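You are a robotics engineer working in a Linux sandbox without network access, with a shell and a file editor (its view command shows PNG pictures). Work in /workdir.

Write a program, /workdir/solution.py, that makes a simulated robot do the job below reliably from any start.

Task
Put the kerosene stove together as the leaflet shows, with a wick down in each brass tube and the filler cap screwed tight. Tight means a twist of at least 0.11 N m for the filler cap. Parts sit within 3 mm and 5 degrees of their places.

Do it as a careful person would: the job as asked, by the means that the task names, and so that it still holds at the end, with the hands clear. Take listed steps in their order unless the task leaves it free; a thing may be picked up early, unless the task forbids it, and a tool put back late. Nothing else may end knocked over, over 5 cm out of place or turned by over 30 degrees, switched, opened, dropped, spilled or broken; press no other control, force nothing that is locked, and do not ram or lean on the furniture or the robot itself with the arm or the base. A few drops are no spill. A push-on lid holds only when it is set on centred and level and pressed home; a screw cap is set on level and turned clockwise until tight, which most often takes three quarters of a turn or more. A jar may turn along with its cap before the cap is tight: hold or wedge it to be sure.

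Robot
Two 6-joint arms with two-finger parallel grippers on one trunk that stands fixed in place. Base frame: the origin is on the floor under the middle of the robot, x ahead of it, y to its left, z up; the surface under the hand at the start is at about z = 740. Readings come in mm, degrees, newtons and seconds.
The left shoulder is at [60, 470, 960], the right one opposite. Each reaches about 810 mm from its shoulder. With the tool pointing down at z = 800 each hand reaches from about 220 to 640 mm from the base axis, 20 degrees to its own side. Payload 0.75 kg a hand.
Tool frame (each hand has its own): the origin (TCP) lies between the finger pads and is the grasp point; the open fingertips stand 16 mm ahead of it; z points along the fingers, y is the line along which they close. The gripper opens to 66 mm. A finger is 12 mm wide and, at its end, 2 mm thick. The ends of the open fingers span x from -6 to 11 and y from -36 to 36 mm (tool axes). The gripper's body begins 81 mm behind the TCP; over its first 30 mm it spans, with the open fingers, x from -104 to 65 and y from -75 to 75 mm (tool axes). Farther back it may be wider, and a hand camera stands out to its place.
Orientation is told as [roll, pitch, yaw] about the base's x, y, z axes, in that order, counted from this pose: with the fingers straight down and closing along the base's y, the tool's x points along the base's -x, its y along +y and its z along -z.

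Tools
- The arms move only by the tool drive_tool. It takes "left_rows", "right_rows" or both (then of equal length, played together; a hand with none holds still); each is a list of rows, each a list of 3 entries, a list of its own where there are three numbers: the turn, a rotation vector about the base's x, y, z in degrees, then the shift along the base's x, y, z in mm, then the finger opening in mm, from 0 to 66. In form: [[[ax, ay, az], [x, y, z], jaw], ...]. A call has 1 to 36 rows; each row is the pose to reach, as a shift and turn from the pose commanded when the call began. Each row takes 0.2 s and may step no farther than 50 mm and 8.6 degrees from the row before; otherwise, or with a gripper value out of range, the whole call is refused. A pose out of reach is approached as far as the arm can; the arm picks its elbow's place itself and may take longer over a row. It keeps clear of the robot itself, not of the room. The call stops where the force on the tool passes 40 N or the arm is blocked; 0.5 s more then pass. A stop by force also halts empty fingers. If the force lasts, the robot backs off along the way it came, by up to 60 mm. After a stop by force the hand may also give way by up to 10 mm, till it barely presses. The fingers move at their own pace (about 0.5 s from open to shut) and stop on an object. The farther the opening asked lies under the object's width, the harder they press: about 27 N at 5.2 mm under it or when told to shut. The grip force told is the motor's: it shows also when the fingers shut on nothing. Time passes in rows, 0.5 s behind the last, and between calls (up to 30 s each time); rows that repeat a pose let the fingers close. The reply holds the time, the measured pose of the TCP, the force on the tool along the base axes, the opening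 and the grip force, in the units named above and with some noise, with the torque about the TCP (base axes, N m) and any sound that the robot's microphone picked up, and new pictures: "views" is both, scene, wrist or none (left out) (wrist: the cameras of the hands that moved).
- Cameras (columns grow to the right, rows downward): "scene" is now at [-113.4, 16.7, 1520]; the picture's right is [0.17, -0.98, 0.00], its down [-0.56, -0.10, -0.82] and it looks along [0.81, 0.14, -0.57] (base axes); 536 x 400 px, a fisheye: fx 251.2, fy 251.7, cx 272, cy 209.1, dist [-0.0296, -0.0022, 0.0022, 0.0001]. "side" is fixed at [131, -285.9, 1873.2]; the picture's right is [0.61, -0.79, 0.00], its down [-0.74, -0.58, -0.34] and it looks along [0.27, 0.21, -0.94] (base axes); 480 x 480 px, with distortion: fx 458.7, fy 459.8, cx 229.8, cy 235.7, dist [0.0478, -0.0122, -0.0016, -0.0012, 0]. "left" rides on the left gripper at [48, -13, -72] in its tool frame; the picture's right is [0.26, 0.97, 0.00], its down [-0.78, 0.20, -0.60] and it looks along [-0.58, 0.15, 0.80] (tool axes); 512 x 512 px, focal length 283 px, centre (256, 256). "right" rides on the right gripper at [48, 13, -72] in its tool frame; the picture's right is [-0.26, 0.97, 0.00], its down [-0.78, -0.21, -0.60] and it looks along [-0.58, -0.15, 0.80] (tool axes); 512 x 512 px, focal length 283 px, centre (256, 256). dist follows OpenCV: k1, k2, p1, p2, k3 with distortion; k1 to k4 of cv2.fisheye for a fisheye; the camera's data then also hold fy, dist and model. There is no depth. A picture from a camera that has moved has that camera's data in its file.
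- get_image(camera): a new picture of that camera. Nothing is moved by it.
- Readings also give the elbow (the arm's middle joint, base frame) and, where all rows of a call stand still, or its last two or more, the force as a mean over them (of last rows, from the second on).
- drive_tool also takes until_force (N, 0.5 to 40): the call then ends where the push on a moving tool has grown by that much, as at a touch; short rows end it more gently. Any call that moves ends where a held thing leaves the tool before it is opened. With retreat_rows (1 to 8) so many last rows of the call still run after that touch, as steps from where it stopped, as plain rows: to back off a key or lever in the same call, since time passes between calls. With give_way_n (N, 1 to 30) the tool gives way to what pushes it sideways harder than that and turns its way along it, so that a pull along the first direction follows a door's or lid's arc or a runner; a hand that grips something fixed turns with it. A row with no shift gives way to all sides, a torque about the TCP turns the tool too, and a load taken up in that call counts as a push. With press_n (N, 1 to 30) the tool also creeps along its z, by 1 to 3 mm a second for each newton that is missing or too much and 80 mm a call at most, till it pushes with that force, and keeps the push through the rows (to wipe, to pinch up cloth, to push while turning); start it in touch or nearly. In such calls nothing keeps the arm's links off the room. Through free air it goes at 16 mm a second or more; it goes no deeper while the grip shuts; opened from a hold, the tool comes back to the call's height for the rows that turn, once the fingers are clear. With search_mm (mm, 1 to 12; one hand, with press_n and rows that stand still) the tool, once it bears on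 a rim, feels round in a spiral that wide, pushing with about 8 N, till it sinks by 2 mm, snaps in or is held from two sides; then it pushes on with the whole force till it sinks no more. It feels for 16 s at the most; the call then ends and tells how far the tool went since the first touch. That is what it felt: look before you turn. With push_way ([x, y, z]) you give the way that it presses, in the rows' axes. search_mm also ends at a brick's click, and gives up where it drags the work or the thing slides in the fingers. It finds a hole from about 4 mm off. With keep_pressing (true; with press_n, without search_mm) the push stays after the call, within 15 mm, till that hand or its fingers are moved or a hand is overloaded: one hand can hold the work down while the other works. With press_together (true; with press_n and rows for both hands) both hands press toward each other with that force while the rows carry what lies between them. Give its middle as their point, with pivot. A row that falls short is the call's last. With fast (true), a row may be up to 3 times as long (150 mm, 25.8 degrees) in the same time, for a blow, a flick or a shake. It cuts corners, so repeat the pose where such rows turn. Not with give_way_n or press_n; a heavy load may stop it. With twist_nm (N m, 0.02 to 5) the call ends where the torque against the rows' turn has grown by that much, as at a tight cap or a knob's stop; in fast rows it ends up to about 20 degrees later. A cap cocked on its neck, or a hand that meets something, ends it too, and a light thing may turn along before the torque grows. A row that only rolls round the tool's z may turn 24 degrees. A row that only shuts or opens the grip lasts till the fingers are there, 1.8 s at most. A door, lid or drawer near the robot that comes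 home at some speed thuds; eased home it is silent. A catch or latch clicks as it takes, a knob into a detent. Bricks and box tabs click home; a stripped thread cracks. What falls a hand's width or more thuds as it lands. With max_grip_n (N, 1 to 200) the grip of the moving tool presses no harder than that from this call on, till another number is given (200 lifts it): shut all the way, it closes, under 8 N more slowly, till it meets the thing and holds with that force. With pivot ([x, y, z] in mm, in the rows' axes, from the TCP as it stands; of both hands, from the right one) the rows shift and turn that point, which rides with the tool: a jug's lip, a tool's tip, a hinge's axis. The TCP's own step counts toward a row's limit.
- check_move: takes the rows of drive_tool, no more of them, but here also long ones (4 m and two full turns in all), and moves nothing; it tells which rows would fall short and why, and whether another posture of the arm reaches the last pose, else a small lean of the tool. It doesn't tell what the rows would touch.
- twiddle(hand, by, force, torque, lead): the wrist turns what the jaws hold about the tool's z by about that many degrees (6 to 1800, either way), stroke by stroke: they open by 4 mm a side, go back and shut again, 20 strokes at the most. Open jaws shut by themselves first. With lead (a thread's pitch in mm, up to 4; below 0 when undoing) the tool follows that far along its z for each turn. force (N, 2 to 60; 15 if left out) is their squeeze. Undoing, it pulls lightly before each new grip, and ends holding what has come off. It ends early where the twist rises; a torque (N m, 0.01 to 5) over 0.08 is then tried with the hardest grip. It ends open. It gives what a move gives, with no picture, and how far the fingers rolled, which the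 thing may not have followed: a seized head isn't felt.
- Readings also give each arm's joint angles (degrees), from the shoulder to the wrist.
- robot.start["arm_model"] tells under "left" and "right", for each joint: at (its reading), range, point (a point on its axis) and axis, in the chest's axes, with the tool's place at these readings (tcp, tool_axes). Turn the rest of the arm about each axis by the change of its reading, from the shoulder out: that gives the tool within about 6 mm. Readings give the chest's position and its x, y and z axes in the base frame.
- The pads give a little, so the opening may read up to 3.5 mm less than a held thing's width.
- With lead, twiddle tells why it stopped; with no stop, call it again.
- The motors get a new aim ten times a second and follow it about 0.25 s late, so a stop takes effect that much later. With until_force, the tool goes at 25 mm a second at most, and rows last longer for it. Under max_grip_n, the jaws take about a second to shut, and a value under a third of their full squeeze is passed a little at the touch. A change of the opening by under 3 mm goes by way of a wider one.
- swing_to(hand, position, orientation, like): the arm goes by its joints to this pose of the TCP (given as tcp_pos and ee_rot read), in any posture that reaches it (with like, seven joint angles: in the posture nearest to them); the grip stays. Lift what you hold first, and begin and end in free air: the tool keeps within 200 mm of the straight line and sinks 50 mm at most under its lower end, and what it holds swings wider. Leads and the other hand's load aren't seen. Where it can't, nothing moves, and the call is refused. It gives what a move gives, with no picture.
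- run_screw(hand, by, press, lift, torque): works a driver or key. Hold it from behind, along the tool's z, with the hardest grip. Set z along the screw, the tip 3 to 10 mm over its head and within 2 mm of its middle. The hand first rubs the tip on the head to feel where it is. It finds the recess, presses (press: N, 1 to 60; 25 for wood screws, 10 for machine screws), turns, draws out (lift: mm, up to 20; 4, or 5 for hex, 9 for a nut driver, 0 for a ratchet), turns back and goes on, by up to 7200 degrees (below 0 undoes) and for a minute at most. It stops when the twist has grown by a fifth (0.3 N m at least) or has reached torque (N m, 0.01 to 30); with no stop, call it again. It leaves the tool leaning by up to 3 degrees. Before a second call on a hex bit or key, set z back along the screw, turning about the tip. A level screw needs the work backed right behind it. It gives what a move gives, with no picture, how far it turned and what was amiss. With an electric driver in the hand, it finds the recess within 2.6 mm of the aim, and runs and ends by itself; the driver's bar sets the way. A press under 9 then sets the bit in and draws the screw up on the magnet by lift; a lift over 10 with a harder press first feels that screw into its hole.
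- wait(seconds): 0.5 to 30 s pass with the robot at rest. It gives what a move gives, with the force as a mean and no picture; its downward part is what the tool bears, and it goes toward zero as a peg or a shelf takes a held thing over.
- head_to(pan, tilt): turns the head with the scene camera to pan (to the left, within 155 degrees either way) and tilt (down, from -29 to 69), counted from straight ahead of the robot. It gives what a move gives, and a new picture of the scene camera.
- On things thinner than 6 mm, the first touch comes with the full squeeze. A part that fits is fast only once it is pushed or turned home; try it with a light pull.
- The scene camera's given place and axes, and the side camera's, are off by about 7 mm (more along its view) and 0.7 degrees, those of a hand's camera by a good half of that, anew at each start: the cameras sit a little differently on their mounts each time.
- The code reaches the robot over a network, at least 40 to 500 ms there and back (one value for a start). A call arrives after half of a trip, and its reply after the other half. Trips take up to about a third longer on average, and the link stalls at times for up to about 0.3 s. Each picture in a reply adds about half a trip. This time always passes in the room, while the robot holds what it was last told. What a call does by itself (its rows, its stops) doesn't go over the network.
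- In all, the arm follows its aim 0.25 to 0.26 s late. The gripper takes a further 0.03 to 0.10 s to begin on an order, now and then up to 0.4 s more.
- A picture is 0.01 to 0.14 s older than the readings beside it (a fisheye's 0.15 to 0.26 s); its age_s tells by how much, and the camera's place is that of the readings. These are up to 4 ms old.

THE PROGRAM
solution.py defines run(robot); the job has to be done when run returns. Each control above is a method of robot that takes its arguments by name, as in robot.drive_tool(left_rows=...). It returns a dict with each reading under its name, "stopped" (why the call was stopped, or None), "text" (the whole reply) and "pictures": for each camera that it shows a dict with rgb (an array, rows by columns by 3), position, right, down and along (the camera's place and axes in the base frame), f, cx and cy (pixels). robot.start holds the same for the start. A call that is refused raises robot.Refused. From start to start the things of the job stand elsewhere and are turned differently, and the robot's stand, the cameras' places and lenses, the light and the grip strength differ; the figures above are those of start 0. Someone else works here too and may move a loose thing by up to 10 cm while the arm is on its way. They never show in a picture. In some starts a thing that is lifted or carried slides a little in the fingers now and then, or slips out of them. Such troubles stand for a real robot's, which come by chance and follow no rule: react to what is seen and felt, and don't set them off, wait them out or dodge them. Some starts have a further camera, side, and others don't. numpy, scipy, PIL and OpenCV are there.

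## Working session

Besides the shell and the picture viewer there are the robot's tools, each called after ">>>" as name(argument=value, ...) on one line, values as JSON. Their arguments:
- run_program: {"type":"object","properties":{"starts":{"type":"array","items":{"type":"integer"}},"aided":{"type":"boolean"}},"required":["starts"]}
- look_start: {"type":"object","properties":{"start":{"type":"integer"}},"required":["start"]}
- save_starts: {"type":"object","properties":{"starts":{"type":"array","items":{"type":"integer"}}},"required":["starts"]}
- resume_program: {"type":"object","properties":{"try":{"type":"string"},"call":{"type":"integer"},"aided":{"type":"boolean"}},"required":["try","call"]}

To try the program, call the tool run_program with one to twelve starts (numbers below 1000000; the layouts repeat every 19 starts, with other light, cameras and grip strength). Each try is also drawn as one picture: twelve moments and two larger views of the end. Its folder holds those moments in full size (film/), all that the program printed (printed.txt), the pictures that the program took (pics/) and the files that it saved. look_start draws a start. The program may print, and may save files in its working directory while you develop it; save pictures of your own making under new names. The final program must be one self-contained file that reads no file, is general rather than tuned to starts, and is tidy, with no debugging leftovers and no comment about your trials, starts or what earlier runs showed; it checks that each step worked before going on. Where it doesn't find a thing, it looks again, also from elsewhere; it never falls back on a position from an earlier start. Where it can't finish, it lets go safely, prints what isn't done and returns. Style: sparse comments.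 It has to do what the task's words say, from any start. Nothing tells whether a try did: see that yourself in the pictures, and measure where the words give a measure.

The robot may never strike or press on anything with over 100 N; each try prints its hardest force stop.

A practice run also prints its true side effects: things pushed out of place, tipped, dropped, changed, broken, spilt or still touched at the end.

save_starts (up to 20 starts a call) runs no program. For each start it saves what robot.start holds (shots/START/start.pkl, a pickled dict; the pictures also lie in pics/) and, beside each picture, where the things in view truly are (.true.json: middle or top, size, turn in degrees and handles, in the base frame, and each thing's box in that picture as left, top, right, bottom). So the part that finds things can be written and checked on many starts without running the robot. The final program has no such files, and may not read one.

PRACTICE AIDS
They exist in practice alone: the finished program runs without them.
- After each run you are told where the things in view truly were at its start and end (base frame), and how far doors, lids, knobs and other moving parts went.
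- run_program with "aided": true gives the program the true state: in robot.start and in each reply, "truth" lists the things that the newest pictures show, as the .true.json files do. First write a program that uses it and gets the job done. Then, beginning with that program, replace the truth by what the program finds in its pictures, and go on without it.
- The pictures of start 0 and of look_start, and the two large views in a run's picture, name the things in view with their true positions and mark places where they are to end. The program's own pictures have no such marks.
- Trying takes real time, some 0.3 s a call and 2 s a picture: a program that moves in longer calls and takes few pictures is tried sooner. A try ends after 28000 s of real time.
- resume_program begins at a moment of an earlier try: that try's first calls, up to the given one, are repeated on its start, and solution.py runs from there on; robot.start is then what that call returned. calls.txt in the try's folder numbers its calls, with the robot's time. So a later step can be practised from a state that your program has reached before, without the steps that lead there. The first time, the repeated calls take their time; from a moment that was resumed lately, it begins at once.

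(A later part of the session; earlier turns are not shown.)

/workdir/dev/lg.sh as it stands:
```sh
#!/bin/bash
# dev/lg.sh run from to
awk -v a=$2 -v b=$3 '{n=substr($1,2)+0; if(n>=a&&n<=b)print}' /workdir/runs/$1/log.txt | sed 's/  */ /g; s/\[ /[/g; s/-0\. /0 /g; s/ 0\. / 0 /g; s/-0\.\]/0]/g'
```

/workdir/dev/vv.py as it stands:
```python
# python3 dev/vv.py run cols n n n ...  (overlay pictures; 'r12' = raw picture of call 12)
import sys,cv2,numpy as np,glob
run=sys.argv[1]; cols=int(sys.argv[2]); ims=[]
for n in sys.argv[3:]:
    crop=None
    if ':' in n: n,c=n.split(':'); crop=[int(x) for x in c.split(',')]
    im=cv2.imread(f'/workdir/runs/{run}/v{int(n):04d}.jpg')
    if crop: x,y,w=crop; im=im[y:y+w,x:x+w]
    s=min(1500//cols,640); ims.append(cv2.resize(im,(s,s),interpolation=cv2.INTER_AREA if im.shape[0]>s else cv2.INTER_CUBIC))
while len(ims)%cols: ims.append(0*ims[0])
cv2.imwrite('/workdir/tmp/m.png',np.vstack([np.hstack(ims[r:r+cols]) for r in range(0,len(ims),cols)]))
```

>>> run_program(starts=[38,39,40,43,46,52,48,50,51,54,55,56], aided=true)

```text
start 38: the program ran to its end; ended at 1610 s after 536 calls; force stops 0; side effects: none; picture: runs/025_start38/film.png
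truly, at the start (base frame, mm): stove tank middle [490.0, -139.0, 841.0], turned -84.0 degrees; stove wick middle [290.0, 169.0, 774.0], turned -100.0 degrees; stove wick middle [283.0, 134.0, 774.0], turned -100.0 degrees; stove wick middle [277.0, 98.0, 774.0], turned -100.0 degrees; stove wick middle [329.0, 162.0, 774.0], turned -100.0 degrees; stove wick middle [322.0, 127.0, 774.0], turned -100.0 degrees; stove wick middle [316.0, 91.0, 774.0], turned -100.0 degrees; narrow pierced sleeve middle [306.0, -282.0, 776.0], turned 105.0 degrees; wide pierced sleeve middle [571.0, 276.0, 778.0], turned 58.0 degrees; heat shield middle [520.0, 105.0, 786.0], turned -96.0 degrees; pan support middle [483.0, -401.0, 751.0], turned 66.0 degrees; filler cap middle [338.0, 27.0, 748.0], turned 170.0 degrees; wick block middle [303.0, 130.0, 753.0], turned -100.0 degrees; tube cap middle [344.0, 436.0, 755.0], turned -90.0 degrees; leaflet middle [739.0, -130.0, 873.0], turned -90.0 degrees; steaming tube middle [455.0, 510.0, 802.0], turned -90.0 degrees
truly, at the end (base frame, mm): stove tank middle [414.0, -93.0, 841.0], turned -78.0 degrees; stove wick middle [290.0, 166.0, 774.0], turned -102.0 degrees; stove wick middle [283.0, 130.0, 774.0], turned -102.0 degrees; stove wick middle [275.0, 95.0, 774.0], turned -102.0 degrees; stove wick middle [413.0, -1.0, 823.0], turned 103.0 degrees; stove wick middle [439.0, -71.0, 840.0], turned -118.0 degrees; stove wick middle [302.0, 5.0, 768.0], turned -136.0 degrees; narrow pierced sleeve middle [306.0, -282.0, 776.0], turned 105.0 degrees; wide pierced sleeve middle [571.0, 276.0, 778.0], turned 58.0 degrees; heat shield middle [520.0, 105.0, 786.0], turned -96.0 degrees; pan support middle [483.0, -401.0, 751.0],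 turned 66.0 degrees; filler cap middle [324.0, -112.0, 807.0], turned 87.0 degrees; steaming tube middle [455.0, 510.0, 802.0], turned -90.0 degrees; tube cap middle [332.0, 528.0, 755.0], turned -90.0 degrees; tube cap middle [344.0, 436.0, 755.0], turned -90.0 degrees; tube cap middle [320.0, 620.0, 755.0], turned -90.0 degrees
Trouble: practice drop
Trouble: the wick does not sit in its place
Trouble: the wick does not sit in the fingers as it should
Trouble: the wick does not sit in the fingers as it should
Trouble: the wick does not sit in the fingers as it should
Trouble: the wick does not sit in the fingers as it should
Trouble: the wick does not sit in the fingers as it should
Trouble: the wick does not sit in the fingers as it should
Trouble: the wick does not sit in the fingers as it should
Trouble: the wick does not sit in the fingers as it should
Trouble: the wick does not sit in the fingers as it should
Not done: put in the wicks; put in the narrow sleeve; put in the wide sleeve; put in the heat shield; put in the pan support

start 39: the program ran to its end; ended at 1716 s after 693 calls; force stops 0; side effects: none; picture: runs/025_start39/film.png
truly, at the start (base frame, mm): stove tank middle [487.0, -101.0, 841.0], turned -180.0 degrees; stove wick middle [339.0, 184.0, 774.0], turned -106.0 degrees; stove wick middle [329.0, 149.0, 774.0], turned -106.0 degrees; stove wick middle [319.0, 114.0, 774.0], turned -106.0 degrees; stove wick middle [377.0, 173.0, 774.0], turned -106.0 degrees; stove wick middle [368.0, 138.0, 774.0], turned -106.0 degrees; stove wick middle [358.0, 103.0, 774.0], turned -106.0 degrees; narrow pierced sleeve middle [311.0, -153.0, 776.0], turned -46.0 degrees; wide pierced sleeve middle [521.0, 338.0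, 778.0], turned 85.0 degrees; heat shield middle [510.0, 125.0, 786.0], turned 96.0 degrees; pan support middle [487.0, -346.0, 751.0], turned 89.0 degrees; filler cap middle [342.0, 40.0, 748.0], turned 180.0 degrees; wick block middle [348.0, 144.0, 753.0], turned -106.0 degrees; leaflet middle [719.0, -78.0, 873.0], turned -90.0 degrees
truly, at the end (base frame, mm): stove tank middle [486.0, -99.0, 841.0], turned -179.0 degrees; stove wick middle [469.0, -70.0, 840.0], turned -88.0 degrees; stove wick middle [452.0, -100.0, 840.0], turned -149.0 degrees; stove wick middle [470.0, -129.0, 840.0], turned -127.0 degrees; stove wick middle [503.0, -70.0, 840.0], turned -90.0 degrees; stove wick middle [503.0, -129.0, 840.0], turned -159.0 degrees; stove wick middle [520.0, -99.0, 840.0], turned -128.0 degrees; narrow pierced sleeve middle [486.0, -99.0, 868.0], turned -55.0 degrees; wide pierced sleeve middle [485.0, -100.0, 870.0], turned 37.0 degrees; heat shield middle [485.0, -99.0, 878.0], turned 123.0 degrees; pan support middle [475.0, -94.0, 941.0], turned 61.0 degrees; filler cap middle [485.0, -7.0, 807.0], turned 56.0 degrees; steaming tube middle [455.0, 610.0, 802.0], turned -90.0 degrees; tube cap middle [344.0, 536.0, 755.0], turned -90.0 degrees; tube cap middle [332.0, 628.0, 755.0], turned -90.0 degrees; steaming tube middle [560.0, 580.0, 802.0], turned -90.0 degrees
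Trouble: practice drop
Trouble: the wick does not sit in its place
The stove is put together.

start 40: the program ran to its end; ended at 2024 s after 662 calls; force stops 0; side effects: none; picture: runs/025_start40/film.png
truly, at the start (base frame, mm): stove tank middle [498.0, -13.0, 841.0], turned 176.0 degrees; stove wick middle [325.0, 280.0, 774.0], turned -116.0 degrees; stove wick middle [309.0, 248.0, 774.0], turned -116.0 degrees; stove wick middle [294.0, 215.0, 774.0], turned -116.0 degrees; stove wick middle [361.0, 262.0, 774.0], turned -116.0 degrees; stove wick middle [345.0, 230.0, 774.0], turned -116.0 degrees; stove wick middle [330.0, 198.0, 774.0], turned -116.0 degrees; narrow pierced sleeve middle [286.0, 95.0, 776.0], turned -83.0 degrees; wide pierced sleeve middle [378.0, 500.0, 778.0], turned -42.0 degrees; heat shield middle [500.0, 252.0, 786.0], turned 64.0 degrees; pan support middle [446.0, -248.0, 751.0], turned 85.0 degrees; filler cap middle [302.0, 366.0, 748.0], turned 76.0 degrees; wick block middle [327.0, 239.0, 753.0], turned -116.0 degrees
truly, at the end (base frame, mm): stove tank middle [493.0, -4.0, 841.0], turned 178.0 degrees; stove wick middle [475.0, -34.0, 840.0], turned -151.0 degrees; stove wick middle [511.0, 24.0, 840.0], turned -62.0 degrees; stove wick middle [477.0, 25.0, 840.0], turned 169.0 degrees; stove wick middle [509.0, -34.0, 840.0], turned -73.0 degrees; stove wick middle [527.0, -6.0, 840.0], turned -91.0 degrees; stove wick middle [459.0, -4.0, 840.0], turned -150.0 degrees; narrow pierced sleeve middle [493.0, -4.0, 868.0], turned 114.0 degrees; wide pierced sleeve middle [492.0, -4.0, 870.0], turned -131.0 degrees; heat shield middle [492.0, -5.0, 878.0], turned -12.0 degrees; pan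 support middle [492.0, -18.0, 941.0], turned 178.0 degrees; filler cap middle [496.0, 88.0, 807.0], turned 95.0 degrees; tube cap middle [344.0, 636.0, 755.0], turned -90.0 degrees; steaming tube middle [455.0, 710.0, 802.0], turned -90.0 degrees; tube cap middle [332.0, 728.0, 755.0], turned -90.0 degrees; steaming tube middle [560.0, 680.0, 802.0], turned -90.0 degrees
Trouble: practice drop
The stove is put together.

start 43: the program ran to its end; ended at 1766 s after 616 calls; force stops 0; side effects: none; picture: runs/025_start43/film.png
truly, at the start (base frame, mm): stove tank middle [463.0, -77.0, 841.0], turned -91.0 degrees; stove wick middle [295.0, 216.0, 774.0], turned -75.0 degrees; stove wick middle [304.0, 181.0, 774.0], turned -75.0 degrees; stove wick middle [313.0, 146.0, 774.0], turned -75.0 degrees; stove wick middle [334.0, 226.0, 774.0], turned -75.0 degrees; stove wick middle [343.0, 191.0, 774.0], turned -75.0 degrees; stove wick middle [352.0, 156.0, 774.0], turned -75.0 degrees; narrow pierced sleeve middle [290.0, -86.0, 776.0], turned 165.0 degrees; wide pierced sleeve middle [519.0, 331.0, 778.0], turned 11.0 degrees; heat shield middle [553.0, 129.0, 786.0], turned -94.0 degrees; pan support middle [487.0, -348.0, 751.0], turned 166.0 degrees; filler cap middle [303.0, 83.0, 748.0], turned -156.0 degrees; wick block middle [324.0, 186.0, 753.0], turned -75.0 degrees; tube cap middle [344.0, 486.0, 755.0], turned -90.0 degrees; steaming tube middle [560.0, 530.0, 802.0], turned -90.0 degrees; steaming tube middle [455.0, 560.0, 802.0], turned -90.0 degrees
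truly, at the end (base frame, mm): stove tank middle [459.0, -79.0, 841.0], turned -90.0 degrees; stove wick middle [430.0, -97.0, 840.0], turned -51.0 degrees; stove wick middle [489.0, -96.0, 840.0], turned -40.0 degrees; stove wick middle [489.0, -63.0, 840.0], turned -101.0 degrees; stove wick middle [430.0, -63.0, 840.0], turned 3.0 degrees; stove wick middle [458.0, -114.0, 840.0], turned -131.0 degrees; stove wick middle [459.0, -46.0, 840.0], turned -72.0 degrees; narrow pierced sleeve middle [459.0, -80.0, 868.0], turned 145.0 degrees; wide pierced sleeve middle [458.0, -79.0, 870.0], turned 16.0 degrees; heat shield middle [459.0, -80.0, 878.0], turned -38.0 degrees; pan support middle [471.0, -80.0, 941.0], turned -90.0 degrees; filler cap middle [367.0, -79.0, 807.0], turned 155.0 degrees; steaming tube middle [455.0, 560.0, 802.0], turned -90.0 degrees; tube cap middle [344.0, 486.0, 755.0], turned -90.0 degrees; tube cap middle [332.0, 578.0, 755.0], turned -90.0 degrees; tube cap middle [320.0, 670.0, 755.0], turned -90.0 degrees
Trouble: practice drop
The stove is put together.

start 46: the program ran to its end; ended at 1747 s after 605 calls; force stops 0; side effects: none; picture: runs/025_start46/film.png
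truly, at the start (base frame, mm): stove tank middle [481.0, -25.0, 841.0], turned -89.0 degrees; stove wick middle [322.0, 229.0, 774.0], turned -97.0 degrees; stove wick middle [317.0, 194.0, 774.0], turned -97.0 degrees; stove wick middle [313.0, 158.0, 774.0], turned -97.0 degrees; stove wick middle [361.0, 224.0, 774.0], turned -97.0 degrees; stove wick middle [357.0, 189.0, 774.0], turned -97.0 degrees; stove wick middle [353.0, 153.0, 774.0], turned -97.0 degrees; narrow pierced sleeve middle [286.0, -147.0, 776.0], turned 13.0 degrees; wide pierced sleeve middle [532.0, 336.0, 778.0], turned 98.0 degrees; heat shield middle [560.0, 175.0, 786.0], turned -90.0 degrees; pan support middle [484.0, -292.0, 751.0], turned 173.0 degrees; filler cap middle [272.0, -48.0, 748.0], turned 25.0 degrees; wick block middle [337.0, 191.0, 753.0], turned -97.0 degrees; tube cap middle [344.0, 536.0, 755.0], turned -90.0 degrees; steaming tube middle [455.0, 610.0, 802.0], turned -90.0 degrees; leaflet middle [739.0, -30.0, 873.0], turned -90.0 degrees
truly, at the end (base frame, mm): stove tank middle [479.0, -28.0, 841.0], turned -87.0 degrees; stove wick middle [480.0, -62.0, 840.0], turned -142.0 degrees; stove wick middle [509.0, -44.0, 840.0], turned -116.0 degrees; stove wick middle [508.0, -9.0, 840.0], turned -125.0 degrees; stove wick middle [450.0, -47.0, 840.0], turned -77.0 degrees; stove wick middle [449.0, -13.0, 840.0], turned -80.0 degrees; stove wick middle [477.0, 5.0, 840.0], turned -50.0 degrees; narrow pierced sleeve middle [479.0, -28.0, 868.0], turned -44.0 degrees; wide pierced sleeve middle [478.0, -28.0, 870.0], turned 19.0 degrees; heat shield middle [478.0, -27.0, 878.0], turned -130.0 degrees; pan support middle [492.0, -28.0, 941.0], turned -87.0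 degrees; filler cap middle [387.0, -33.0, 807.0], turned 147.0 degrees; steaming tube middle [455.0, 610.0, 802.0], turned -90.0 degrees; tube cap middle [344.0, 536.0, 755.0], turned -90.0 degrees; tube cap middle [332.0, 628.0, 755.0], turned -90.0 degrees; steaming tube middle [560.0, 580.0, 802.0], turned -90.0 degrees
Trouble: the wide sleeve does not go down into its place
Trouble: practice drop
Trouble: the pan support is not where it was
The stove is put together.

start 52: the program ran to its end; ended at 1569 s after 597 calls; force stops 0; side effects: none; picture: runs/025_start52/film.png
truly, at the start (base frame, mm): stove tank middle [451.0, -37.0, 841.0], turned -88.0 degrees; stove wick middle [303.0, 196.0, 774.0], turned -63.0 degrees; stove wick middle [320.0, 164.0, 774.0], turned -63.0 degrees; stove wick middle [336.0, 132.0, 774.0], turned -63.0 degrees; stove wick middle [339.0, 215.0, 774.0], turned -63.0 degrees; stove wick middle [355.0, 182.0, 774.0], turned -63.0 degrees; stove wick middle [372.0, 150.0, 774.0], turned -63.0 degrees; narrow pierced sleeve middle [283.0, -12.0, 776.0], turned 17.0 degrees; wide pierced sleeve middle [518.0, 328.0, 778.0], turned -12.0 degrees; heat shield middle [499.0, 187.0, 786.0], turned -88.0 degrees; pan support middle [479.0, -300.0, 751.0], turned 55.0 degrees; filler cap middle [284.0, 67.0, 748.0], turned 110.0 degrees; wick block middle [338.0, 173.0, 753.0], turned -63.0 degrees; leaflet middle [739.0, -30.0, 873.0], turned -90.0 degrees; tube cap middle [344.0, 536.0, 755.0], turned -90.0 degrees
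truly, at the end (base frame, mm): stove tank middle [446.0, -43.0, 841.0], turned -86.0 degrees; stove wick middle [418.0, -61.0, 840.0], turned -110.0 degrees; stove wick middle [416.0, -28.0, 840.0], turned -48.0 degrees; stove wick middle [477.0, -58.0, 840.0], turned -96.0 degrees; stove wick middle [474.0, -24.0, 840.0], turned -5.0 degrees; stove wick middle [444.0, -9.0, 840.0], turned -23.0 degrees; stove wick middle [449.0, -77.0, 840.0], turned -25.0 degrees; narrow pierced sleeve middle [446.0, -43.0, 868.0], turned 0.0 degrees; wide pierced sleeve middle [445.0, -42.0, 870.0], turned -30.0 degrees; heat shield middle [446.0, -43.0, 878.0], turned -63.0 degrees; pan support middle [438.0, -33.0, 941.0], turned 34.0 degrees; filler cap middle [355.0, -50.0, 807.0], turned 48.0 degrees; steaming tube middle [455.0, 610.0, 802.0], turned -90.0 degrees; tube cap middle [344.0, 536.0, 755.0], turned -90.0 degrees; tube cap middle [332.0, 628.0, 755.0], turned -90.0 degrees; steaming tube middle [560.0, 580.0, 802.0], turned -90.0 degrees
Trouble: the wide sleeve does not go down into its place
Trouble: practice drop
The stove is put together.

start 48: the program ran to its end; ended at 1874 s after 696 calls; force stops 0; side effects: none; picture: runs/025_start48/film.png
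truly, at the start (base frame, mm): stove tank middle [525.0, -80.0, 841.0], turned -90.0 degrees; stove wick middle [349.0, 178.0, 774.0], turned -89.0 degrees; stove wick middle [350.0, 142.0, 774.0], turned -89.0 degrees; stove wick middle [350.0, 106.0, 774.0], turned -89.0 degrees; stove wick middle [389.0, 178.0, 774.0], turned -89.0 degrees; stove wick middle [390.0, 142.0, 774.0], turned -89.0 degrees; stove wick middle [390.0, 106.0, 774.0], turned -89.0 degrees; narrow pierced sleeve middle [323.0, -315.0, 776.0], turned 147.0 degrees; wide pierced sleeve middle [404.0, 299.0, 778.0], turned 52.0 degrees; heat shield middle [610.0, 125.0, 786.0], turned -90.0 degrees; pan support middle [488.0, -349.0, 751.0], turned -172.0 degrees; filler cap middle [463.0, 104.0, 748.0], turned 120.0 degrees; wick block middle [370.0, 142.0, 753.0], turned -89.0 degrees; tube cap middle [394.0, 486.0, 755.0], turned -90.0 degrees; steaming tube middle [505.0, 560.0, 802.0], turned -90.0 degrees; steaming tube middle [610.0, 530.0, 802.0], turned -90.0 degrees
truly, at the end (base frame, mm): stove tank middle [517.0, -86.0, 841.0], turned -87.0 degrees; stove wick middle [516.0, -51.0, 840.0], turned -65.0 degrees; stove wick middle [546.0, -67.0, 840.0], turned -128.0 degrees; stove wick middle [547.0, -101.0, 840.0], turned -116.0 degrees; stove wick middle [487.0, -70.0, 840.0], turned -95.0 degrees; stove wick middle [488.0, -104.0, 840.0], turned 162.0 degrees; stove wick middle [519.0, -120.0, 840.0], turned -167.0 degrees; narrow pierced sleeve middle [516.0, -85.0, 868.0], turned -159.0 degrees; wide pierced sleeve middle [516.0, -86.0, 870.0], turned -24.0 degrees; heat shield middle [516.0, -85.0, 878.0], turned -105.0 degrees; pan support middle [529.0, -85.0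, 941.0], turned -88.0 degrees; filler cap middle [425.0, -90.0, 807.0], turned -177.0 degrees; steaming tube middle [505.0, 560.0, 802.0], turned -90.0 degrees; tube cap middle [394.0, 486.0, 755.0], turned -90.0 degrees; tube cap middle [382.0, 578.0, 755.0], turned -90.0 degrees; tube cap middle [370.0, 670.0, 755.0], turned -90.0 degrees
Trouble: practice drop
Trouble: the wide sleeve does not go down into its place
The stove is put together.

start 50: the program ran to its end; ended at 1392 s after 554 calls; force stops 0; side effects: none; picture: runs/025_start50/film.png
truly, at the start (base frame, mm): stove tank middle [507.0, 17.0, 841.0], turned -87.0 degrees; stove wick middle [325.0, 323.0, 774.0], turned -89.0 degrees; stove wick middle [326.0, 287.0, 774.0], turned -89.0 degrees; stove wick middle [326.0, 251.0, 774.0], turned -89.0 degrees; stove wick middle [365.0, 324.0, 774.0], turned -89.0 degrees; stove wick middle [366.0, 288.0, 774.0], turned -89.0 degrees; stove wick middle [366.0, 252.0, 774.0], turned -89.0 degrees; narrow pierced sleeve middle [330.0, -78.0, 776.0], turned -95.0 degrees; wide pierced sleeve middle [522.0, 455.0, 778.0], turned -92.0 degrees; heat shield middle [515.0, 254.0, 786.0], turned -114.0 degrees; pan support middle [431.0, -249.0, 751.0], turned -168.0 degrees; filler cap middle [274.0, 187.0, 748.0], turned 153.0 degrees; wick block middle [346.0, 288.0, 753.0], turned -89.0 degrees; tube cap middle [344.0, 586.0, 755.0], turned -90.0 degrees; steaming tube middle [455.0, 660.0, 802.0], turned -90.0 degrees; steaming tube middle [560.0, 630.0, 802.0], turned -90.0 degrees
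truly, at the end (base frame, mm): stove tank middle [507.0, 18.0, 841.0], turned -88.0 degrees; stove wick middle [505.0, 52.0, 840.0], turned -50.0 degrees; stove wick middle [536.0, 36.0, 840.0], turned -26.0 degrees; stove wick middle [478.0, -1.0, 840.0], turned -49.0 degrees; stove wick middle [537.0, 1.0, 840.0], turned -56.0 degrees; stove wick middle [508.0, -17.0, 840.0], turned -57.0 degrees; stove wick middle [476.0, 34.0, 840.0], turned -18.0 degrees; narrow pierced sleeve middle [507.0, 18.0, 868.0], turned -62.0 degrees; wide pierced sleeve middle [506.0, 17.0, 870.0], turned -180.0 degrees; heat shield middle [506.0, 18.0, 878.0], turned -79.0 degrees; pan support middle [519.0, 19.0, 941.0], turned -88.0 degrees; filler cap middle [415.0, 14.0, 807.0], turned -113.0 degrees; tube cap middle [344.0, 586.0, 755.0], turned -90.0 degrees; steaming tube middle [455.0, 660.0, 802.0], turned -90.0 degrees; tube cap middle [332.0, 678.0, 755.0], turned -90.0 degrees; steaming tube middle [560.0, 630.0, 802.0], turned -90.0 degrees
The stove is put together.

start 51: the program ran to its end; ended at 1459 s after 594 calls; force stops 0; side effects: none; picture: runs/025_start51/film.png
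truly, at the start (base frame, mm): stove tank middle [567.0, -18.0, 841.0], turned -93.0 degrees; stove wick middle [460.0, 269.0, 774.0], turned -127.0 degrees; stove wick middle [439.0, 240.0, 774.0], turned -127.0 degrees; stove wick middle [417.0, 211.0, 774.0], turned -127.0 degrees; stove wick middle [492.0, 245.0, 774.0], turned -127.0 degrees; stove wick middle [471.0, 216.0, 774.0], turned -127.0 degrees; stove wick middle [449.0, 187.0, 774.0], turned -127.0 degrees; narrow pierced sleeve middle [370.0, -254.0, 776.0], turned 67.0 degrees; wide pierced sleeve middle [469.0, 380.0, 778.0], turned -127.0 degrees; heat shield middle [619.0, 201.0, 786.0], turned 61.0 degrees; pan support middle [610.0, -279.0, 751.0], turned 10.0 degrees; filler cap middle [369.0, -19.0, 748.0], turned -100.0 degrees; wick block middle [455.0, 228.0, 753.0], turned -127.0 degrees
truly, at the end (base frame, mm): stove tank middle [445.0, -21.0, 841.0], turned -117.0 degrees; stove wick middle [479.0, -19.0, 840.0], turned 175.0 degrees; stove wick middle [411.0, -23.0, 840.0], turned -176.0 degrees; stove wick middle [426.0, 8.0, 840.0], turned -168.0 degrees; stove wick middle [429.0, -51.0, 840.0], turned -79.0 degrees; stove wick middle [461.0, 9.0, 840.0], turned -65.0 degrees; stove wick middle [464.0, -50.0, 840.0], turned -96.0 degrees; narrow pierced sleeve middle [445.0, -21.0, 868.0], turned 50.0 degrees; wide pierced sleeve middle [445.0, -20.0, 870.0], turned 162.0 degrees; heat shield middle [446.0, -20.0, 878.0], turned 69.0 degrees; pan support middle [444.0, -9.0, 941.0], turned 3.0 degrees; filler cap middle [363.0, 21.0, 807.0], turned 179.0 degrees; tube cap middle [444.0, 536.0, 755.0], turned -90.0 degrees; tube cap middle [432.0, 628.0, 755.0], turned -90.0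 degrees; steaming tube middle [555.0, 610.0, 802.0], turned -90.0 degrees; tube cap middle [420.0, 720.0, 755.0], turned -90.0 degrees
The stove is put together.

start 54: the program ran to its end; ended at 1868 s after 759 calls; force stops 0; side effects: none; picture: runs/025_start54/film.png
truly, at the start (base frame, mm): stove tank middle [478.0, -130.0, 841.0], turned 89.0 degrees; stove wick middle [282.0, 109.0, 774.0], turned -91.0 degrees; stove wick middle [281.0, 73.0, 774.0], turned -91.0 degrees; stove wick middle [281.0, 37.0, 774.0], turned -91.0 degrees; stove wick middle [322.0, 108.0, 774.0], turned -91.0 degrees; stove wick middle [321.0, 72.0, 774.0], turned -91.0 degrees; stove wick middle [321.0, 36.0, 774.0], turned -91.0 degrees; narrow pierced sleeve middle [310.0, -130.0, 776.0], turned -107.0 degrees; wide pierced sleeve middle [448.0, 253.0, 778.0], turned -72.0 degrees; heat shield middle [658.0, 183.0, 786.0], turned -90.0 degrees; pan support middle [479.0, -390.0, 751.0], turned -135.0 degrees; filler cap middle [451.0, 33.0, 748.0], turned -158.0 degrees; wick block middle [301.0, 73.0, 753.0], turned -91.0 degrees; tube cap middle [344.0, 436.0, 755.0], turned -90.0 degrees; steaming tube middle [455.0, 510.0, 802.0], turned -90.0 degrees
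truly, at the end (base frame, mm): stove tank middle [473.0, 23.0, 841.0], turned 171.0 degrees; stove wick middle [495.0, 49.0, 840.0], turned -109.0 degrees; stove wick middle [451.0, -4.0, 840.0], turned -110.0 degrees; stove wick middle [508.0, 17.0, 840.0], turned -94.0 degrees; narrow pierced sleeve middle [474.0, 22.0, 868.0], turned -104.0 degrees; wide pierced sleeve middle [473.0, 22.0, 870.0], turned -88.0 degrees; heat shield middle [473.0, 23.0, 878.0], turned -117.0 degrees; pan support middle [485.0, 27.0, 941.0], turned -69.0 degrees; filler cap middle [488.0, 113.0, 807.0], turned -156.0 degrees; steaming tube middle [455.0, 510.0, 802.0], turned -90.0 degrees; tube cap middle [332.0, 528.0, 755.0], turned -90.0 degrees; tube cap middle [344.0, 436.0, 755.0], turned -90.0 degrees; tube cap middle [320.0, 620.0, 755.0], turned -90.0 degrees; steaming tube middle [550.0, 580.0, 802.0], turned -90.0 degrees; steaming tube middle [560.0, 480.0, 802.0], turned -90.0 degrees; steamer pot middle [480.0, 750.0, 781.0], turned -90.0 degrees
Trouble: the tank is not where it was
The stove is put together.

start 55: the program ran to its end; ended at 1736 s after 616 calls; force stops 0; side effects: none; picture: runs/025_start55/film.png
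truly, at the start (base frame, mm): stove tank middle [497.0, -62.0, 841.0], turned 91.0 degrees; stove wick middle [317.0, 201.0, 774.0], turned -101.0 degrees; stove wick middle [311.0, 165.0, 774.0], turned -101.0 degrees; stove wick middle [304.0, 130.0, 774.0], turned -101.0 degrees; stove wick middle [357.0, 193.0, 774.0], turned -101.0 degrees; stove wick middle [350.0, 158.0, 774.0], turned -101.0 degrees; stove wick middle [343.0, 122.0, 774.0], turned -101.0 degrees; narrow pierced sleeve middle [303.0, -228.0, 776.0], turned 120.0 degrees; wide pierced sleeve middle [545.0, 384.0, 778.0], turned -84.0 degrees; heat shield middle [529.0, 165.0, 786.0], turned 112.0 degrees; pan support middle [479.0, -331.0, 751.0], turned -65.0 degrees; filler cap middle [298.0, -41.0, 748.0], turned -85.0 degrees; wick block middle [330.0, 162.0, 753.0], turned -101.0 degrees; tube cap middle [344.0, 536.0, 755.0], turned -90.0 degrees; steaming tube middle [455.0, 610.0, 802.0], turned -90.0 degrees; steaming tube middle [560.0, 580.0, 802.0], turned -90.0 degrees
truly, at the end (base frame, mm): stove tank middle [384.0, -113.0, 841.0], turned 70.0 degrees; stove wick middle [417.0, -108.0, 840.0], turned -71.0 degrees; stove wick middle [372.0, -144.0, 840.0], turned -163.0 degrees; stove wick middle [350.0, -118.0, 840.0], turned -119.0 degrees; stove wick middle [396.0, -82.0, 840.0], turned -77.0 degrees; stove wick middle [362.0, -87.0, 840.0], turned -86.0 degrees; stove wick middle [405.0, -139.0, 840.0], turned -148.0 degrees; narrow pierced sleeve middle [384.0, -113.0, 868.0], turned 121.0 degrees; wide pierced sleeve middle [384.0, -112.0, 870.0], turned -151.0 degrees; heat shield middle [383.0, -113.0, 878.0], turned 137.0 degrees; pan support middle [393.0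, -106.0, 941.0], turned -50.0 degrees; filler cap middle [470.0, -145.0, 807.0], turned -151.0 degrees; steaming tube middle [455.0, 610.0, 802.0], turned -90.0 degrees; tube cap middle [344.0, 536.0, 755.0], turned -90.0 degrees; tube cap middle [332.0, 628.0, 755.0], turned -90.0 degrees; steaming tube middle [560.0, 580.0, 802.0], turned -90.0 degrees
The stove is put together.

start 56: the program ran to its end; ended at 1746 s after 634 calls; force stops 0; side effects: none; picture: runs/025_start56/film.png
truly, at the start (base frame, mm): stove tank middle [576.0, -24.0, 841.0], turned -89.0 degrees; stove wick middle [487.0, 232.0, 774.0], turned -94.0 degrees; stove wick middle [484.0, 197.0, 774.0], turned -94.0 degrees; stove wick middle [482.0, 161.0, 774.0], turned -94.0 degrees; stove wick middle [527.0, 230.0, 774.0], turned -94.0 degrees; stove wick middle [524.0, 194.0, 774.0], turned -94.0 degrees; stove wick middle [522.0, 158.0, 774.0], turned -94.0 degrees; narrow pierced sleeve middle [407.0, 57.0, 776.0], turned 119.0 degrees; wide pierced sleeve middle [547.0, 348.0, 778.0], turned 40.0 degrees; heat shield middle [634.0, 175.0, 786.0], turned -90.0 degrees; pan support middle [534.0, -330.0, 751.0], turned -84.0 degrees; filler cap middle [422.0, -128.0, 748.0], turned 94.0 degrees; wick block middle [504.0, 195.0, 753.0], turned -94.0 degrees; tube cap middle [444.0, 536.0, 755.0], turned -90.0 degrees
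truly, at the end (base frame, mm): stove tank middle [487.0, -7.0, 841.0], turned -127.0 degrees; stove wick middle [501.0, -39.0, 840.0], turned -109.0 degrees; stove wick middle [466.0, -34.0, 840.0], turned -178.0 degrees; stove wick middle [474.0, 25.0, 840.0], turned -147.0 degrees; stove wick middle [454.0, -3.0, 840.0], turned -87.0 degrees; stove wick middle [522.0, -11.0, 840.0], turned 165.0 degrees; stove wick middle [508.0, 20.0, 840.0], turned -117.0 degrees; narrow pierced sleeve middle [487.0, -7.0, 868.0], turned 110.0 degrees; wide pierced sleeve middle [487.0, -8.0, 870.0], turned -60.0 degrees; heat shield middle [487.0, -7.0, 878.0], turned -129.0 degrees; pan support middle [497.0, -15.0, 941.0], turned -127.0 degrees; filler cap middle [414.0, 49.0, 807.0], turned 6.0 degrees; tube cap middle [444.0, 536.0, 755.0], turned -90.0 degrees; tube cap middle [432.0, 628.0, 755.0], turned -90.0 degrees; steaming tube middle [555.0, 610.0, 802.0], turned -90.0 degrees; tube cap middle [420.0, 720.0, 755.0], turned -90.0 degrees
Trouble: the wick block is not where it was
The stove is put together.
```

```bash
cd /workdir; for r in 38 39 40 43 46 52 48 50 51 54 55 56; do echo "== $r $(tail -1 runs/025_start$r/log.txt)"; grep -E "TROUBLE|DROP|make_out|TRUTH |TOW|text:|SET_RIGHT" runs/025_start$r/log.txt | sed 's/  */ /g; s/\[ /[/g' | cut -c1-200 | head -$([ $r = 38 ] && echo 34 || echo 14); done
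```

```text
== 38 [536] END cpu 263 turned 1095 1609.8
[29] TRUTH moved stove tank [490. -139. 841.] [422. -87. 841.] -84.0 -84.0 0
[62] DROP filler cap [331.6 27.4 886.5] 48.62937864763259
[63] text: heard: thud
[72] = make_out True at [336.7 18.2 747.3] -> [332.4 34.4 747.2] lean 0 axis [0. 0. 1.] true [336.0, 38.0, 748.0] y175.0 t0 z[740.0, 756.0]
[103] TRUTH moved filler cap [325. -107. 829.] [323. -107. 813.] 86.0 86.0 0
[279] TRUTH wick [414.0, -1.0, 823.0] 103.0 180
[286] TROUBLE in check_seat the wick does not sit in its place
[293] = make_out False at [377.9 -205.8 744.7] -> [399.2 -204.7 744.7] lean 90 axis [-1. 0.2 -0. ] true [439.0, -71.0, 840.0] y-118.0 t0 z[812.0, 868.0]
[298] = make_out False at [278.8 81.8 767. ] -> [310.5 82.8 767. ] lean 0 axis [0. 0. 1.] true [314.0, 88.0, 774.0] y-102.0 t0 z[746.0, 802.0]
[303] = make_out False at [408.7 -222.1 744.7] -> [401.9 -201.5 744.7] lean 90 axis [-1. 0.3 -0. ] true [439.0, -71.0, 840.0] y-118.0 t0 z[812.0, 868.0]
[308] = make_out False at [319.9 73.6 766.9] -> [310.7 82.8 767. ] lean 0 axis [-0. 0. 1.] true [314.0, 88.0, 774.0] y-102.0 t0 z[746.0, 802.0]
[312] = make_out False at [350.8 135.6 744.7] -> [337.9 136.8 744.7] lean 90 axis [0.2 1. -0. ] true [314.0, 88.0, 774.0] y-102.0 t0 z[746.0, 802.0]
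[317] = make_out False at [385.5 -212.5 767. ] -> [400. -205.8 744.7] lean 90 axis [1. -0.1 0. ] true [439.0, -71.0, 840.0] y-118.0 t0 z[812.0, 868.0]
[324] = make_out False at [611. 86.3 744.7] -> [587.2 79.6 744.7] lean 90 axis [-0.5 0.9 -0. ] true [414.0, -1.0, 823.0] y103.0 t180 z[795.0, 851.0]
[328] = make_out True at [310. 87.2 767. ] -> [310.6 84. 767. ] lean 0 axis [-0. -0. 1.] true [314.0, 88.0, 774.0] y-102.0 t0 z[746.0, 802.0]
[358] TROUBLE in gauge the wick does not sit in the fingers as it should
[380] TROUBLE in gauge the wick does not sit in the fingers as it should
[401] TROUBLE in gauge the wick does not sit in the fingers as it should
[420] TROUBLE in gauge the wick does not sit in the fingers as it should
[438] TROUBLE in gauge the wick does not sit in the fingers as it should
[455] TROUBLE in gauge the wick does not sit in the fingers as it should
[472] TROUBLE in gauge the wick does not sit in the fingers as it should
[491] TROUBLE in gauge the wick does not sit in the fingers as it should
[512] TROUBLE in gauge the wick does not sit in the fingers as it should
== 39 [693] END cpu 271 turned 1181 1716.0
[73] TRUTH moved filler cap [486. -8. 828.] [487. -8. 813.] 70.0 70.0 0
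[257] DROP wick [345.3 286. 896.3] 25.217840916612033
[258] text: heard: thud
[263] TRUTH wick [338.0, 250.0, 745.0] -11.0 90
[267] TROUBLE in check_seat the wick does not sit in its place
[274] = make_out True at [367. 264.9 744.6] -> [344.7 249.3 744.8] lean 90 axis [0.2 1. 0. ] true [338.0, 250.0, 745.0] y-11.0 t90 z[739.0, 751.0]
[274] SET_RIGHT wick [..]
[292] TRUTH wick [466.0, -68.0, 989.0] -89.0 179
[295] TRUTH wick [471.0, -69.0, 899.0] -89.0 179
[299] TRUTH wick [470.0, -69.0, 880.0] -89.0 179
[308] TRUTH wick [469.0, -69.0, 858.0] -89.0 179
[312] TRUTH wick [469.0, -70.0, 840.0] -88.0 180
== 40 [662] END cpu 510 turned 1145 2024.1
[75] TRUTH moved filler cap [505. 80. 828.] [505. 79. 813.] 91.0 91.0 0
[432] DROP narrow sleeve [261.6 45.6 898.2] 10.286502992070496
[433] text: heard: thud
[438] TRUTH moved narrow pierced sleeve [286. 95. 776.] [259. 41. 767.] -83.0 -42.0 88
[442] = make_out False at [624.5 176.4 776.4] -> [624.5 176.4 763.7] lean 90 axis [0.9 -0.3 0. ] true [259.0, 41.0, 767.0] y-42.0 t88 z[726.0, 808.0]
[446] = make_out False at [469.5 272.9 763.7] -> [479.8 234. 763.5] lean 90 axis [-0.9 -0.4 -0. ] true [259.0, 41.0, 767.0] y-42.0 t88 z[726.0, 808.0]
[450] = make_out False at [372.1 531.4 776.4] -> [385.1 513. 763.6] lean 90 axis [-0. 1. -0.] true [259.0, 41.0, 767.0] y-42.0 t88 z[726.0, 808.0]
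[454] = make_out False at [571. 325.9 763.7] -> [571. 325.9 763.7] lean 90 axis [-0.8 -0.6 0. ] true [259.0, 41.0, 767.0] y-42.0 t88 z[726.0, 808.0]
[458] = make_out False at [522.5 318.2 776.5] -> [528.5 266.1 763.6] lean 90 axis [0.6 0.8 -0. ] true [259.0, 41.0, 767.0] y-42.0 t88 z[726.0, 808.0]
[466] = make_out False at [664. 174.6 776.3] -> [664. 174.6 763.7] lean 90 axis [0.2 -1. 0. ] true [259.0, 41.0, 767.0] y-42.0 t88 z[726.0, 808.0]
[470] = make_out False at [479. 265.2 763.7] -> [522.7 274.7 763.6] lean 90 axis [0.3 1. -0. ] true [259.0, 41.0, 767.0] y-42.0 t88 z[726.0, 808.0]
[474] = make_out False at [660.8 118.3 776.4] -> [660.8 118.3 763.7] lean 90 axis [0.2 -1. 0. ] true [259.0, 41.0, 767.0] y-42.0 t88 z[726.0, 808.0]
[478] = make_out False at [499.5 331.4 763.5] -> [480.4 290. 791.5] lean 8 axis [0.1 -0.1 1. ] true [259.0, 41.0, 767.0] y-42.0 t88 z[726.0, 808.0]
[482] = make_out True at [254.4 29.3 776.4] -> [258.4 43.5 763.9] lean 90 axis [0.6 0.8 0. ] true [259.0, 41.0, 767.0] y-42.0 t88 z[726.0, 808.0]
== 43 [616] END cpu 296 turned 1096 1766.0
[78] TRUTH moved filler cap [371. -75. 827.] [371. -75. 813.] 154.0 153.0 0
[442] DROP wide sleeve [507.7 306.6 921.6] 46.81880578015242
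[448] TRUTH moved wide pierced sleeve [519. 331. 778.] [668. 312. 778.] 11.0 12.0 0
[452] = make_out True at [674.9 311. 778. ] -> [671.6 311.8 778.1] lean 0 axis [0. -0. 1.] true [668.0, 312.0, 778.0] y12.0 t0 z[740.0, 816.0]
== 46 [605] END cpu 261 turned 1085 1746.6
[71] TRUTH moved filler cap [390. -27. 829.] [389. -27. 813.] 146.0 145.0 0
[484] TROUBLE in set_in the wide sleeve does not go down into its place
[520] DROP heat shield [482.4 153.9 933.3] 15.115127471158473
[526] TRUTH moved heat shield [560. 175. 786.] [418. 272. 798.] -90.0 -88.0 12
[530] = make_out True at [418.1 278.1 786. ] -> [415.6 270.6 798.7] lean 12 axis [0.2 0.1 1. ] true [418.0, 272.0, 798.0] y-88.0 t12 z[734.0, 862.0]
[566] TRUTH moved pan support [484. -292. 751.] [534. -370. 751.] 173.0 170.0 0
[566] TROUBLE in take the pan support is not where it was
== 52 [597] END cpu 246 turned 1108 1568.8
[74] TRUTH moved filler cap [357. -39. 829.] [359. -39. 813.] 60.0 60.0 0
[472] TROUBLE in set_in the wide sleeve does not go down into its place
[546] DROP pan support [464.2 -253.4 872.9] 18.42800342560747
[556] = make_out True at [515.8 -297.7 751.2] -> [496.5 -305.1 751.3] lean 0 axis [0. 0. 1.] true [488.0, -294.0, 751.0] y54.0 t0 z[740.0, 762.0]
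== 48 [696] END cpu 275 turned 1105 1874.4
[122] TRUTH moved filler cap [432. -81. 829.] [433. -80. 813.] 180.0 -180.0 0
[254] DROP wick [382.8 145.2 891.1] 35.08927711881731
[572] TROUBLE in set_in the wide sleeve does not go down into its place
== 50 [554] END cpu 197 turned 1084 1392.2
[68] TRUTH moved filler cap [415. 12. 828.] [415. 13. 813.] -114.0 -114.0 0
== 51 [594] END cpu 218 turned 1094 1458.6
[72] TRUTH moved filler cap [475. -14. 828.] [475. -14. 813.] -143.0 -143.0 0
[324] TOW [-0. -33.7 72. ] [left]
[344] TRUTH moved stove tank [564. -20. 841.] [503. 24. 841.] -92.0 -122.0 0
[344] TRUTH moved filler cap [472. -17. 807.] [425. 73. 807.] -155.0 174.0 0
[538] TOW [0. 0. 190.] [right]
[559] TRUTH moved stove tank [503. 24. 841.] [445. -21. 841.] -122.0 -117.0 0
[559] TRUTH moved narrow pierced sleeve [503. 24. 868.] [445. -21. 868.] 45.0 50.0 0
[559] TRUTH moved wide pierced sleeve [503. 24. 870.] [445. -20. 870.] 156.0 162.0 0
[559] TRUTH moved heat shield [503. 24. 878.] [446. -20. 878.] 64.0 69.0 0
[559] TRUTH moved filler cap [425. 73. 807.] [363. 21. 807.] 174.0 179.0 0
== 54 [759] END cpu 342 turned 1167 1867.9
[44] TOW [91.2 0. 65. ] [left]
[63] TRUTH moved stove tank [478. -130. 841.] [471. -106. 841.] 89.0 92.0 0
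[63] TOW [91.2 0. 65. ] [left]
[84] TRUTH moved stove tank [471. -106. 841.] [507. -153. 841.] 92.0 113.0 0
[84] TOW [91.2 0. 65. ] [left]
[86] TRUTH moved stove tank [507. -153. 841.] [461. -106. 841.] 113.0 113.0 0
[86] TROUBLE in tow the tank is not where it was
[91] TOW [91.2 0. 65. ] [left]
[107] TRUTH moved stove tank [461. -106. 841.] [485. -159. 841.] 113.0 137.0 0
[107] TOW [91.2 0. 65. ] [left]
[124] TRUTH moved stove tank [485. -159. 841.] [463. -103. 841.] 137.0 141.0 0
[124] TOW [91.2 0. 65. ] [left]
[139] TRUTH moved stove tank [463. -103. 841.] [498. -143. 841.] 141.0 163.0 0
[139] TOW [91.2 0. 65. ] [left]
== 55 [616] END cpu 222 turned 1208 1736.3
[31] TRUTH moved stove tank [497. -62. 841.] [433. -120. 841.] 91.0 91.0 0
[80] TRUTH moved filler cap [525. -118. 826.] [525. -118. 813.] -76.0 -77.0 0
[80] TOW [91.2 0. 0. ] [right left]
[96] TRUTH moved stove tank [433. -120. 841.] [386. -109. 841.] 91.0 72.0 0
[96] TRUTH moved filler cap [525. -118. 813.] [473. -137. 813.] -77.0 -96.0 0
== 56 [634] END cpu 284 turned 1111 1746.1
[92] TRUTH moved filler cap [483. -25. 829.] [484. -26. 813.] 44.0 43.0 0
[254] TOW [29.2 16.8 72. ] [left]
[271] TRUTH moved stove tank [575. -27. 841.] [546. -1. 841.] -87.0 -103.0 0
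[271] TRUTH moved filler cap [483. -32. 807.] [456. 19. 807.] 46.0 30.0 0
[281] TROUBLE in take the wick block is not where it was
[412] TOW [-29.2 -16.9 72. ] [left]
[543] TOW [0. 0. 92.] [left]
[563] TRUTH moved stove tank [546. -1. 841.] [488. -6. 841.] -103.0 -127.0 0
[563] TRUTH moved narrow pierced sleeve [545. -2. 868.] [487. -7. 868.] 135.0 110.0 0
[563] TRUTH moved wide pierced sleeve [545. -2. 870.] [487. -7. 870.] -35.0 -60.0 0
[563] TRUTH moved filler cap [456. 19. 807.] [414. 49. 807.] 30.0 6.0 0
```

```bash
cd /workdir; dev/lg.sh 025_start38 255 286 | cut -c1-190; echo; dev/lg.sh 025_start38 328 360 | cut -c1-190; python3 dev/vv.py 025_start38 4 $(ls runs/025_start38/v0*.jpg | sed -E 's/.*v0*([0-9]+).jpg/\1/' | awk '$1>=268&&$1<=286' | tail -8)
```

```text
[255] see wick block ok 0.53/1 n107 [0 0 -0.1 0.2 -0.1 -0.1]
[256] jaw 0 op 8.4 grip 24 F[-0.9 0.2 1.1] T[3. -2. 0.]
[257] SET_IN left [0 -33.7 72. ] 60
[259] see narrow sleeve ok 0.50/0 n87 [0 0 0. 0.1 -0.1 -0.1]
[259] see tank ok 0.73/2 n288 [0.1 -0.1 0.1 -0.4 0.2 0.6]
[261] = watch [-137.9 -1.9 91.6] t35 y104
[262] see tank ok 0.66/2 n473 [0. -0.2 0.2 1.7 -1. -0.2]
[263] see narrow sleeve ok 0.37/1 n89 [0.1 0 0 0.2 0.4 -0.8]
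[263] see tank ok 0.65/4 n348 [0.1 -0.2 0.1 -0.1 0 -0.6]
[263] = weigh 0.85/n30 0.78/n24
[263] = gauge op 8.3 F[-0.7 1. 0.3] pad [-7.2 -2.5 54.2] tilt 35.3 lean 0.3 [400.9 -69.5 863.6] true [406.0, -61.0, 897.0] y-109.0 t0 z[869.0, 925.0]
[267] see tank ok 0.65/1 n479 [0 0 0. 0.2 0.1 0.1]
[268] see tank ok 0.66/1 n331 [0 0 0.1 -0.2 -0.2 -0.2]
[268] = weigh 0.63/n30 0.77/n25
[268] = gauge op 8.3 F[1.1 -0.5 1.2] pad [-6.6 -2.3 54.4] tilt 35.2 lean 0.3 [403. -62.3 852.4] true [408.0, -54.0, 886.0] y-108.0 t0 z[858.0, 914.0]
[275] see tank ok 0.65/0 n469 [0 0 0 0.1 0.1 0.1]
[276] see tank ok 0.66/1 n294 [0 0 0 -0.1 -0.2 -0.3]
[276] = weigh 0.66/n22 0.74/n18
[276] = gauge op 8.3 F[2.1 -2.9 1.6] pad [-6.7 -2.4 54.4] tilt 35.4 lean 0.8 [401.1 -61. 837.9] true [406.0, -52.0, 871.0] y-108.0 t1 z[843.0, 899.0]
[277] jaw 20 op 20.4 grip 0 F[-1.8 1.1 -0.7] T[-5. -2. 2.]
[279] TRUTH wick [414.0, -1.0, 823.0] 103.0 180
[279] see tank ok 0.63/0 n504 [0. 0 0 0 0. 0.]
[279] see wick NO 0.31/5 n18 [5.7 2.1 -0.1 0.7 -2. -4.1]
[282] see tank ok 0.74/2 n421 [0 -0.1 -0.2 0.7 0.8 -0.7]
[282] see wick NO 0.26/1 n17 [-2.2 2.5 0 0.9 0.3 -2.5]
[284] see tank ok 0.69/2 n458 [-0.1 0 0 -0.6 0.5 -0.2]
[284] see wick NO 0.32/2 n21 [-4.1 -0.2 0 -0.3 1.3 -1.5]
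[286] see tank ok 0.63/2 n459 [0.1 0 0.1 1.2 -0.7 -0.2]
[286] see wick NO 0.31/1 n21 [3.4 0 0 0 -1.6 -0.7]
[286] TROUBLE in check_seat the wick does not sit in its place
[286] RECOVER

[328] = weigh 0.92/n21 0.94/n10
[328] = make_out True at [310. 87.2 767. ] -> [310.6 84. 767. ] lean 0 axis [0 0 1.] true [314.0, 88.0, 774.0] y-102.0 t0 z[746.0, 802.0]
[328] TAKE wick <0.62 right t15 a70>
[331] see wick block ok 0.73/1 n163 [0 0 -0.4 0.9 -0.4 -0.3]
[333] see wick block ok 0.70/2 n112 [0.1 0.1 -0.1 0.2 -0.6 -0.5]
[338] see wick block ok 0.63/1 n84 [0. 0.1 0 0.3 0.2 -0.1]
[340] jaw 0 op 8.7 grip 24 F[0.8 1.4 0.1] T[5. 0 -2.]
[341] SET_IN right [29.2 -16.9 72. ] 150
[343] see wick block ok 0.64/1 n192 [0. -0.1 -0.1 0.8 0.5 -0.4]
[343] see tank ok 0.71/1 n384 [0 -0.1 -0.1 0.3 -0.2 0.1]
[345] = watch [-84.5 112.3 95.5] t35 y-112
[346] see tank ok 0.63/2 n456 [0.1 0 0.2 0.3 -0.4 0.6]
[347] see wick block ok 0.51/0 n77 [0. 0 0 -0.1 0.4 0 ]
[347] see tank ok 0.79/1 n290 [-0.1 -0.1 0 0.3 0 -0.3]
[347] = weigh 0.91/n16 0.80/n17
[347] = gauge op 8.6 F[-1.4 -1.5 -0.2] pad [0.2 0.2 39.9] tilt 13.6 lean 1.0 [375.6 -87.6 874.4] true [382.0, -84.0, 902.0] y-119.0 t1 z[874.0, 930.0]
[350] see tank ok 0.62/0 n435 [0. 0 0.1 0 -0.1 0.1]
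[351] see wick block ok 0.52/0 n73 [0 0 0. 0.1 -0.2 0.1]
[351] see tank ok 0.82/3 n235 [0 0 0 0.4 -0.2 -0.5]
[351] = weigh 0.64/n17 0.94/n16
[351] = gauge op 8.6 F[-0.9 -0.3 0.4] pad [0.2 0.1 40. ] tilt 13.6 lean 0.1 [375.4 -85.2 852.3] true [382.0, -82.0, 880.0] y-119.0 t1 z[852.0, 908.0]
[357] see tank ok 0.62/0 n403 [0. 0 0.1 -0.1 0.2 0 ]
[358] see wick block ok 0.61/0 n54 [0. 0 0 0.1 0.3 -0.2]
[358] see tank ok 0.82/0 n200 [0 0 -0.1 0 0. -0.1]
[358] = weigh 0.00/n0 0.00/n0
[358] TROUBLE in gauge the wick does not sit in the fingers as it should
[358] RECOVER
[360] SET_IN right [29.2 -16.9 72. ] 150
```

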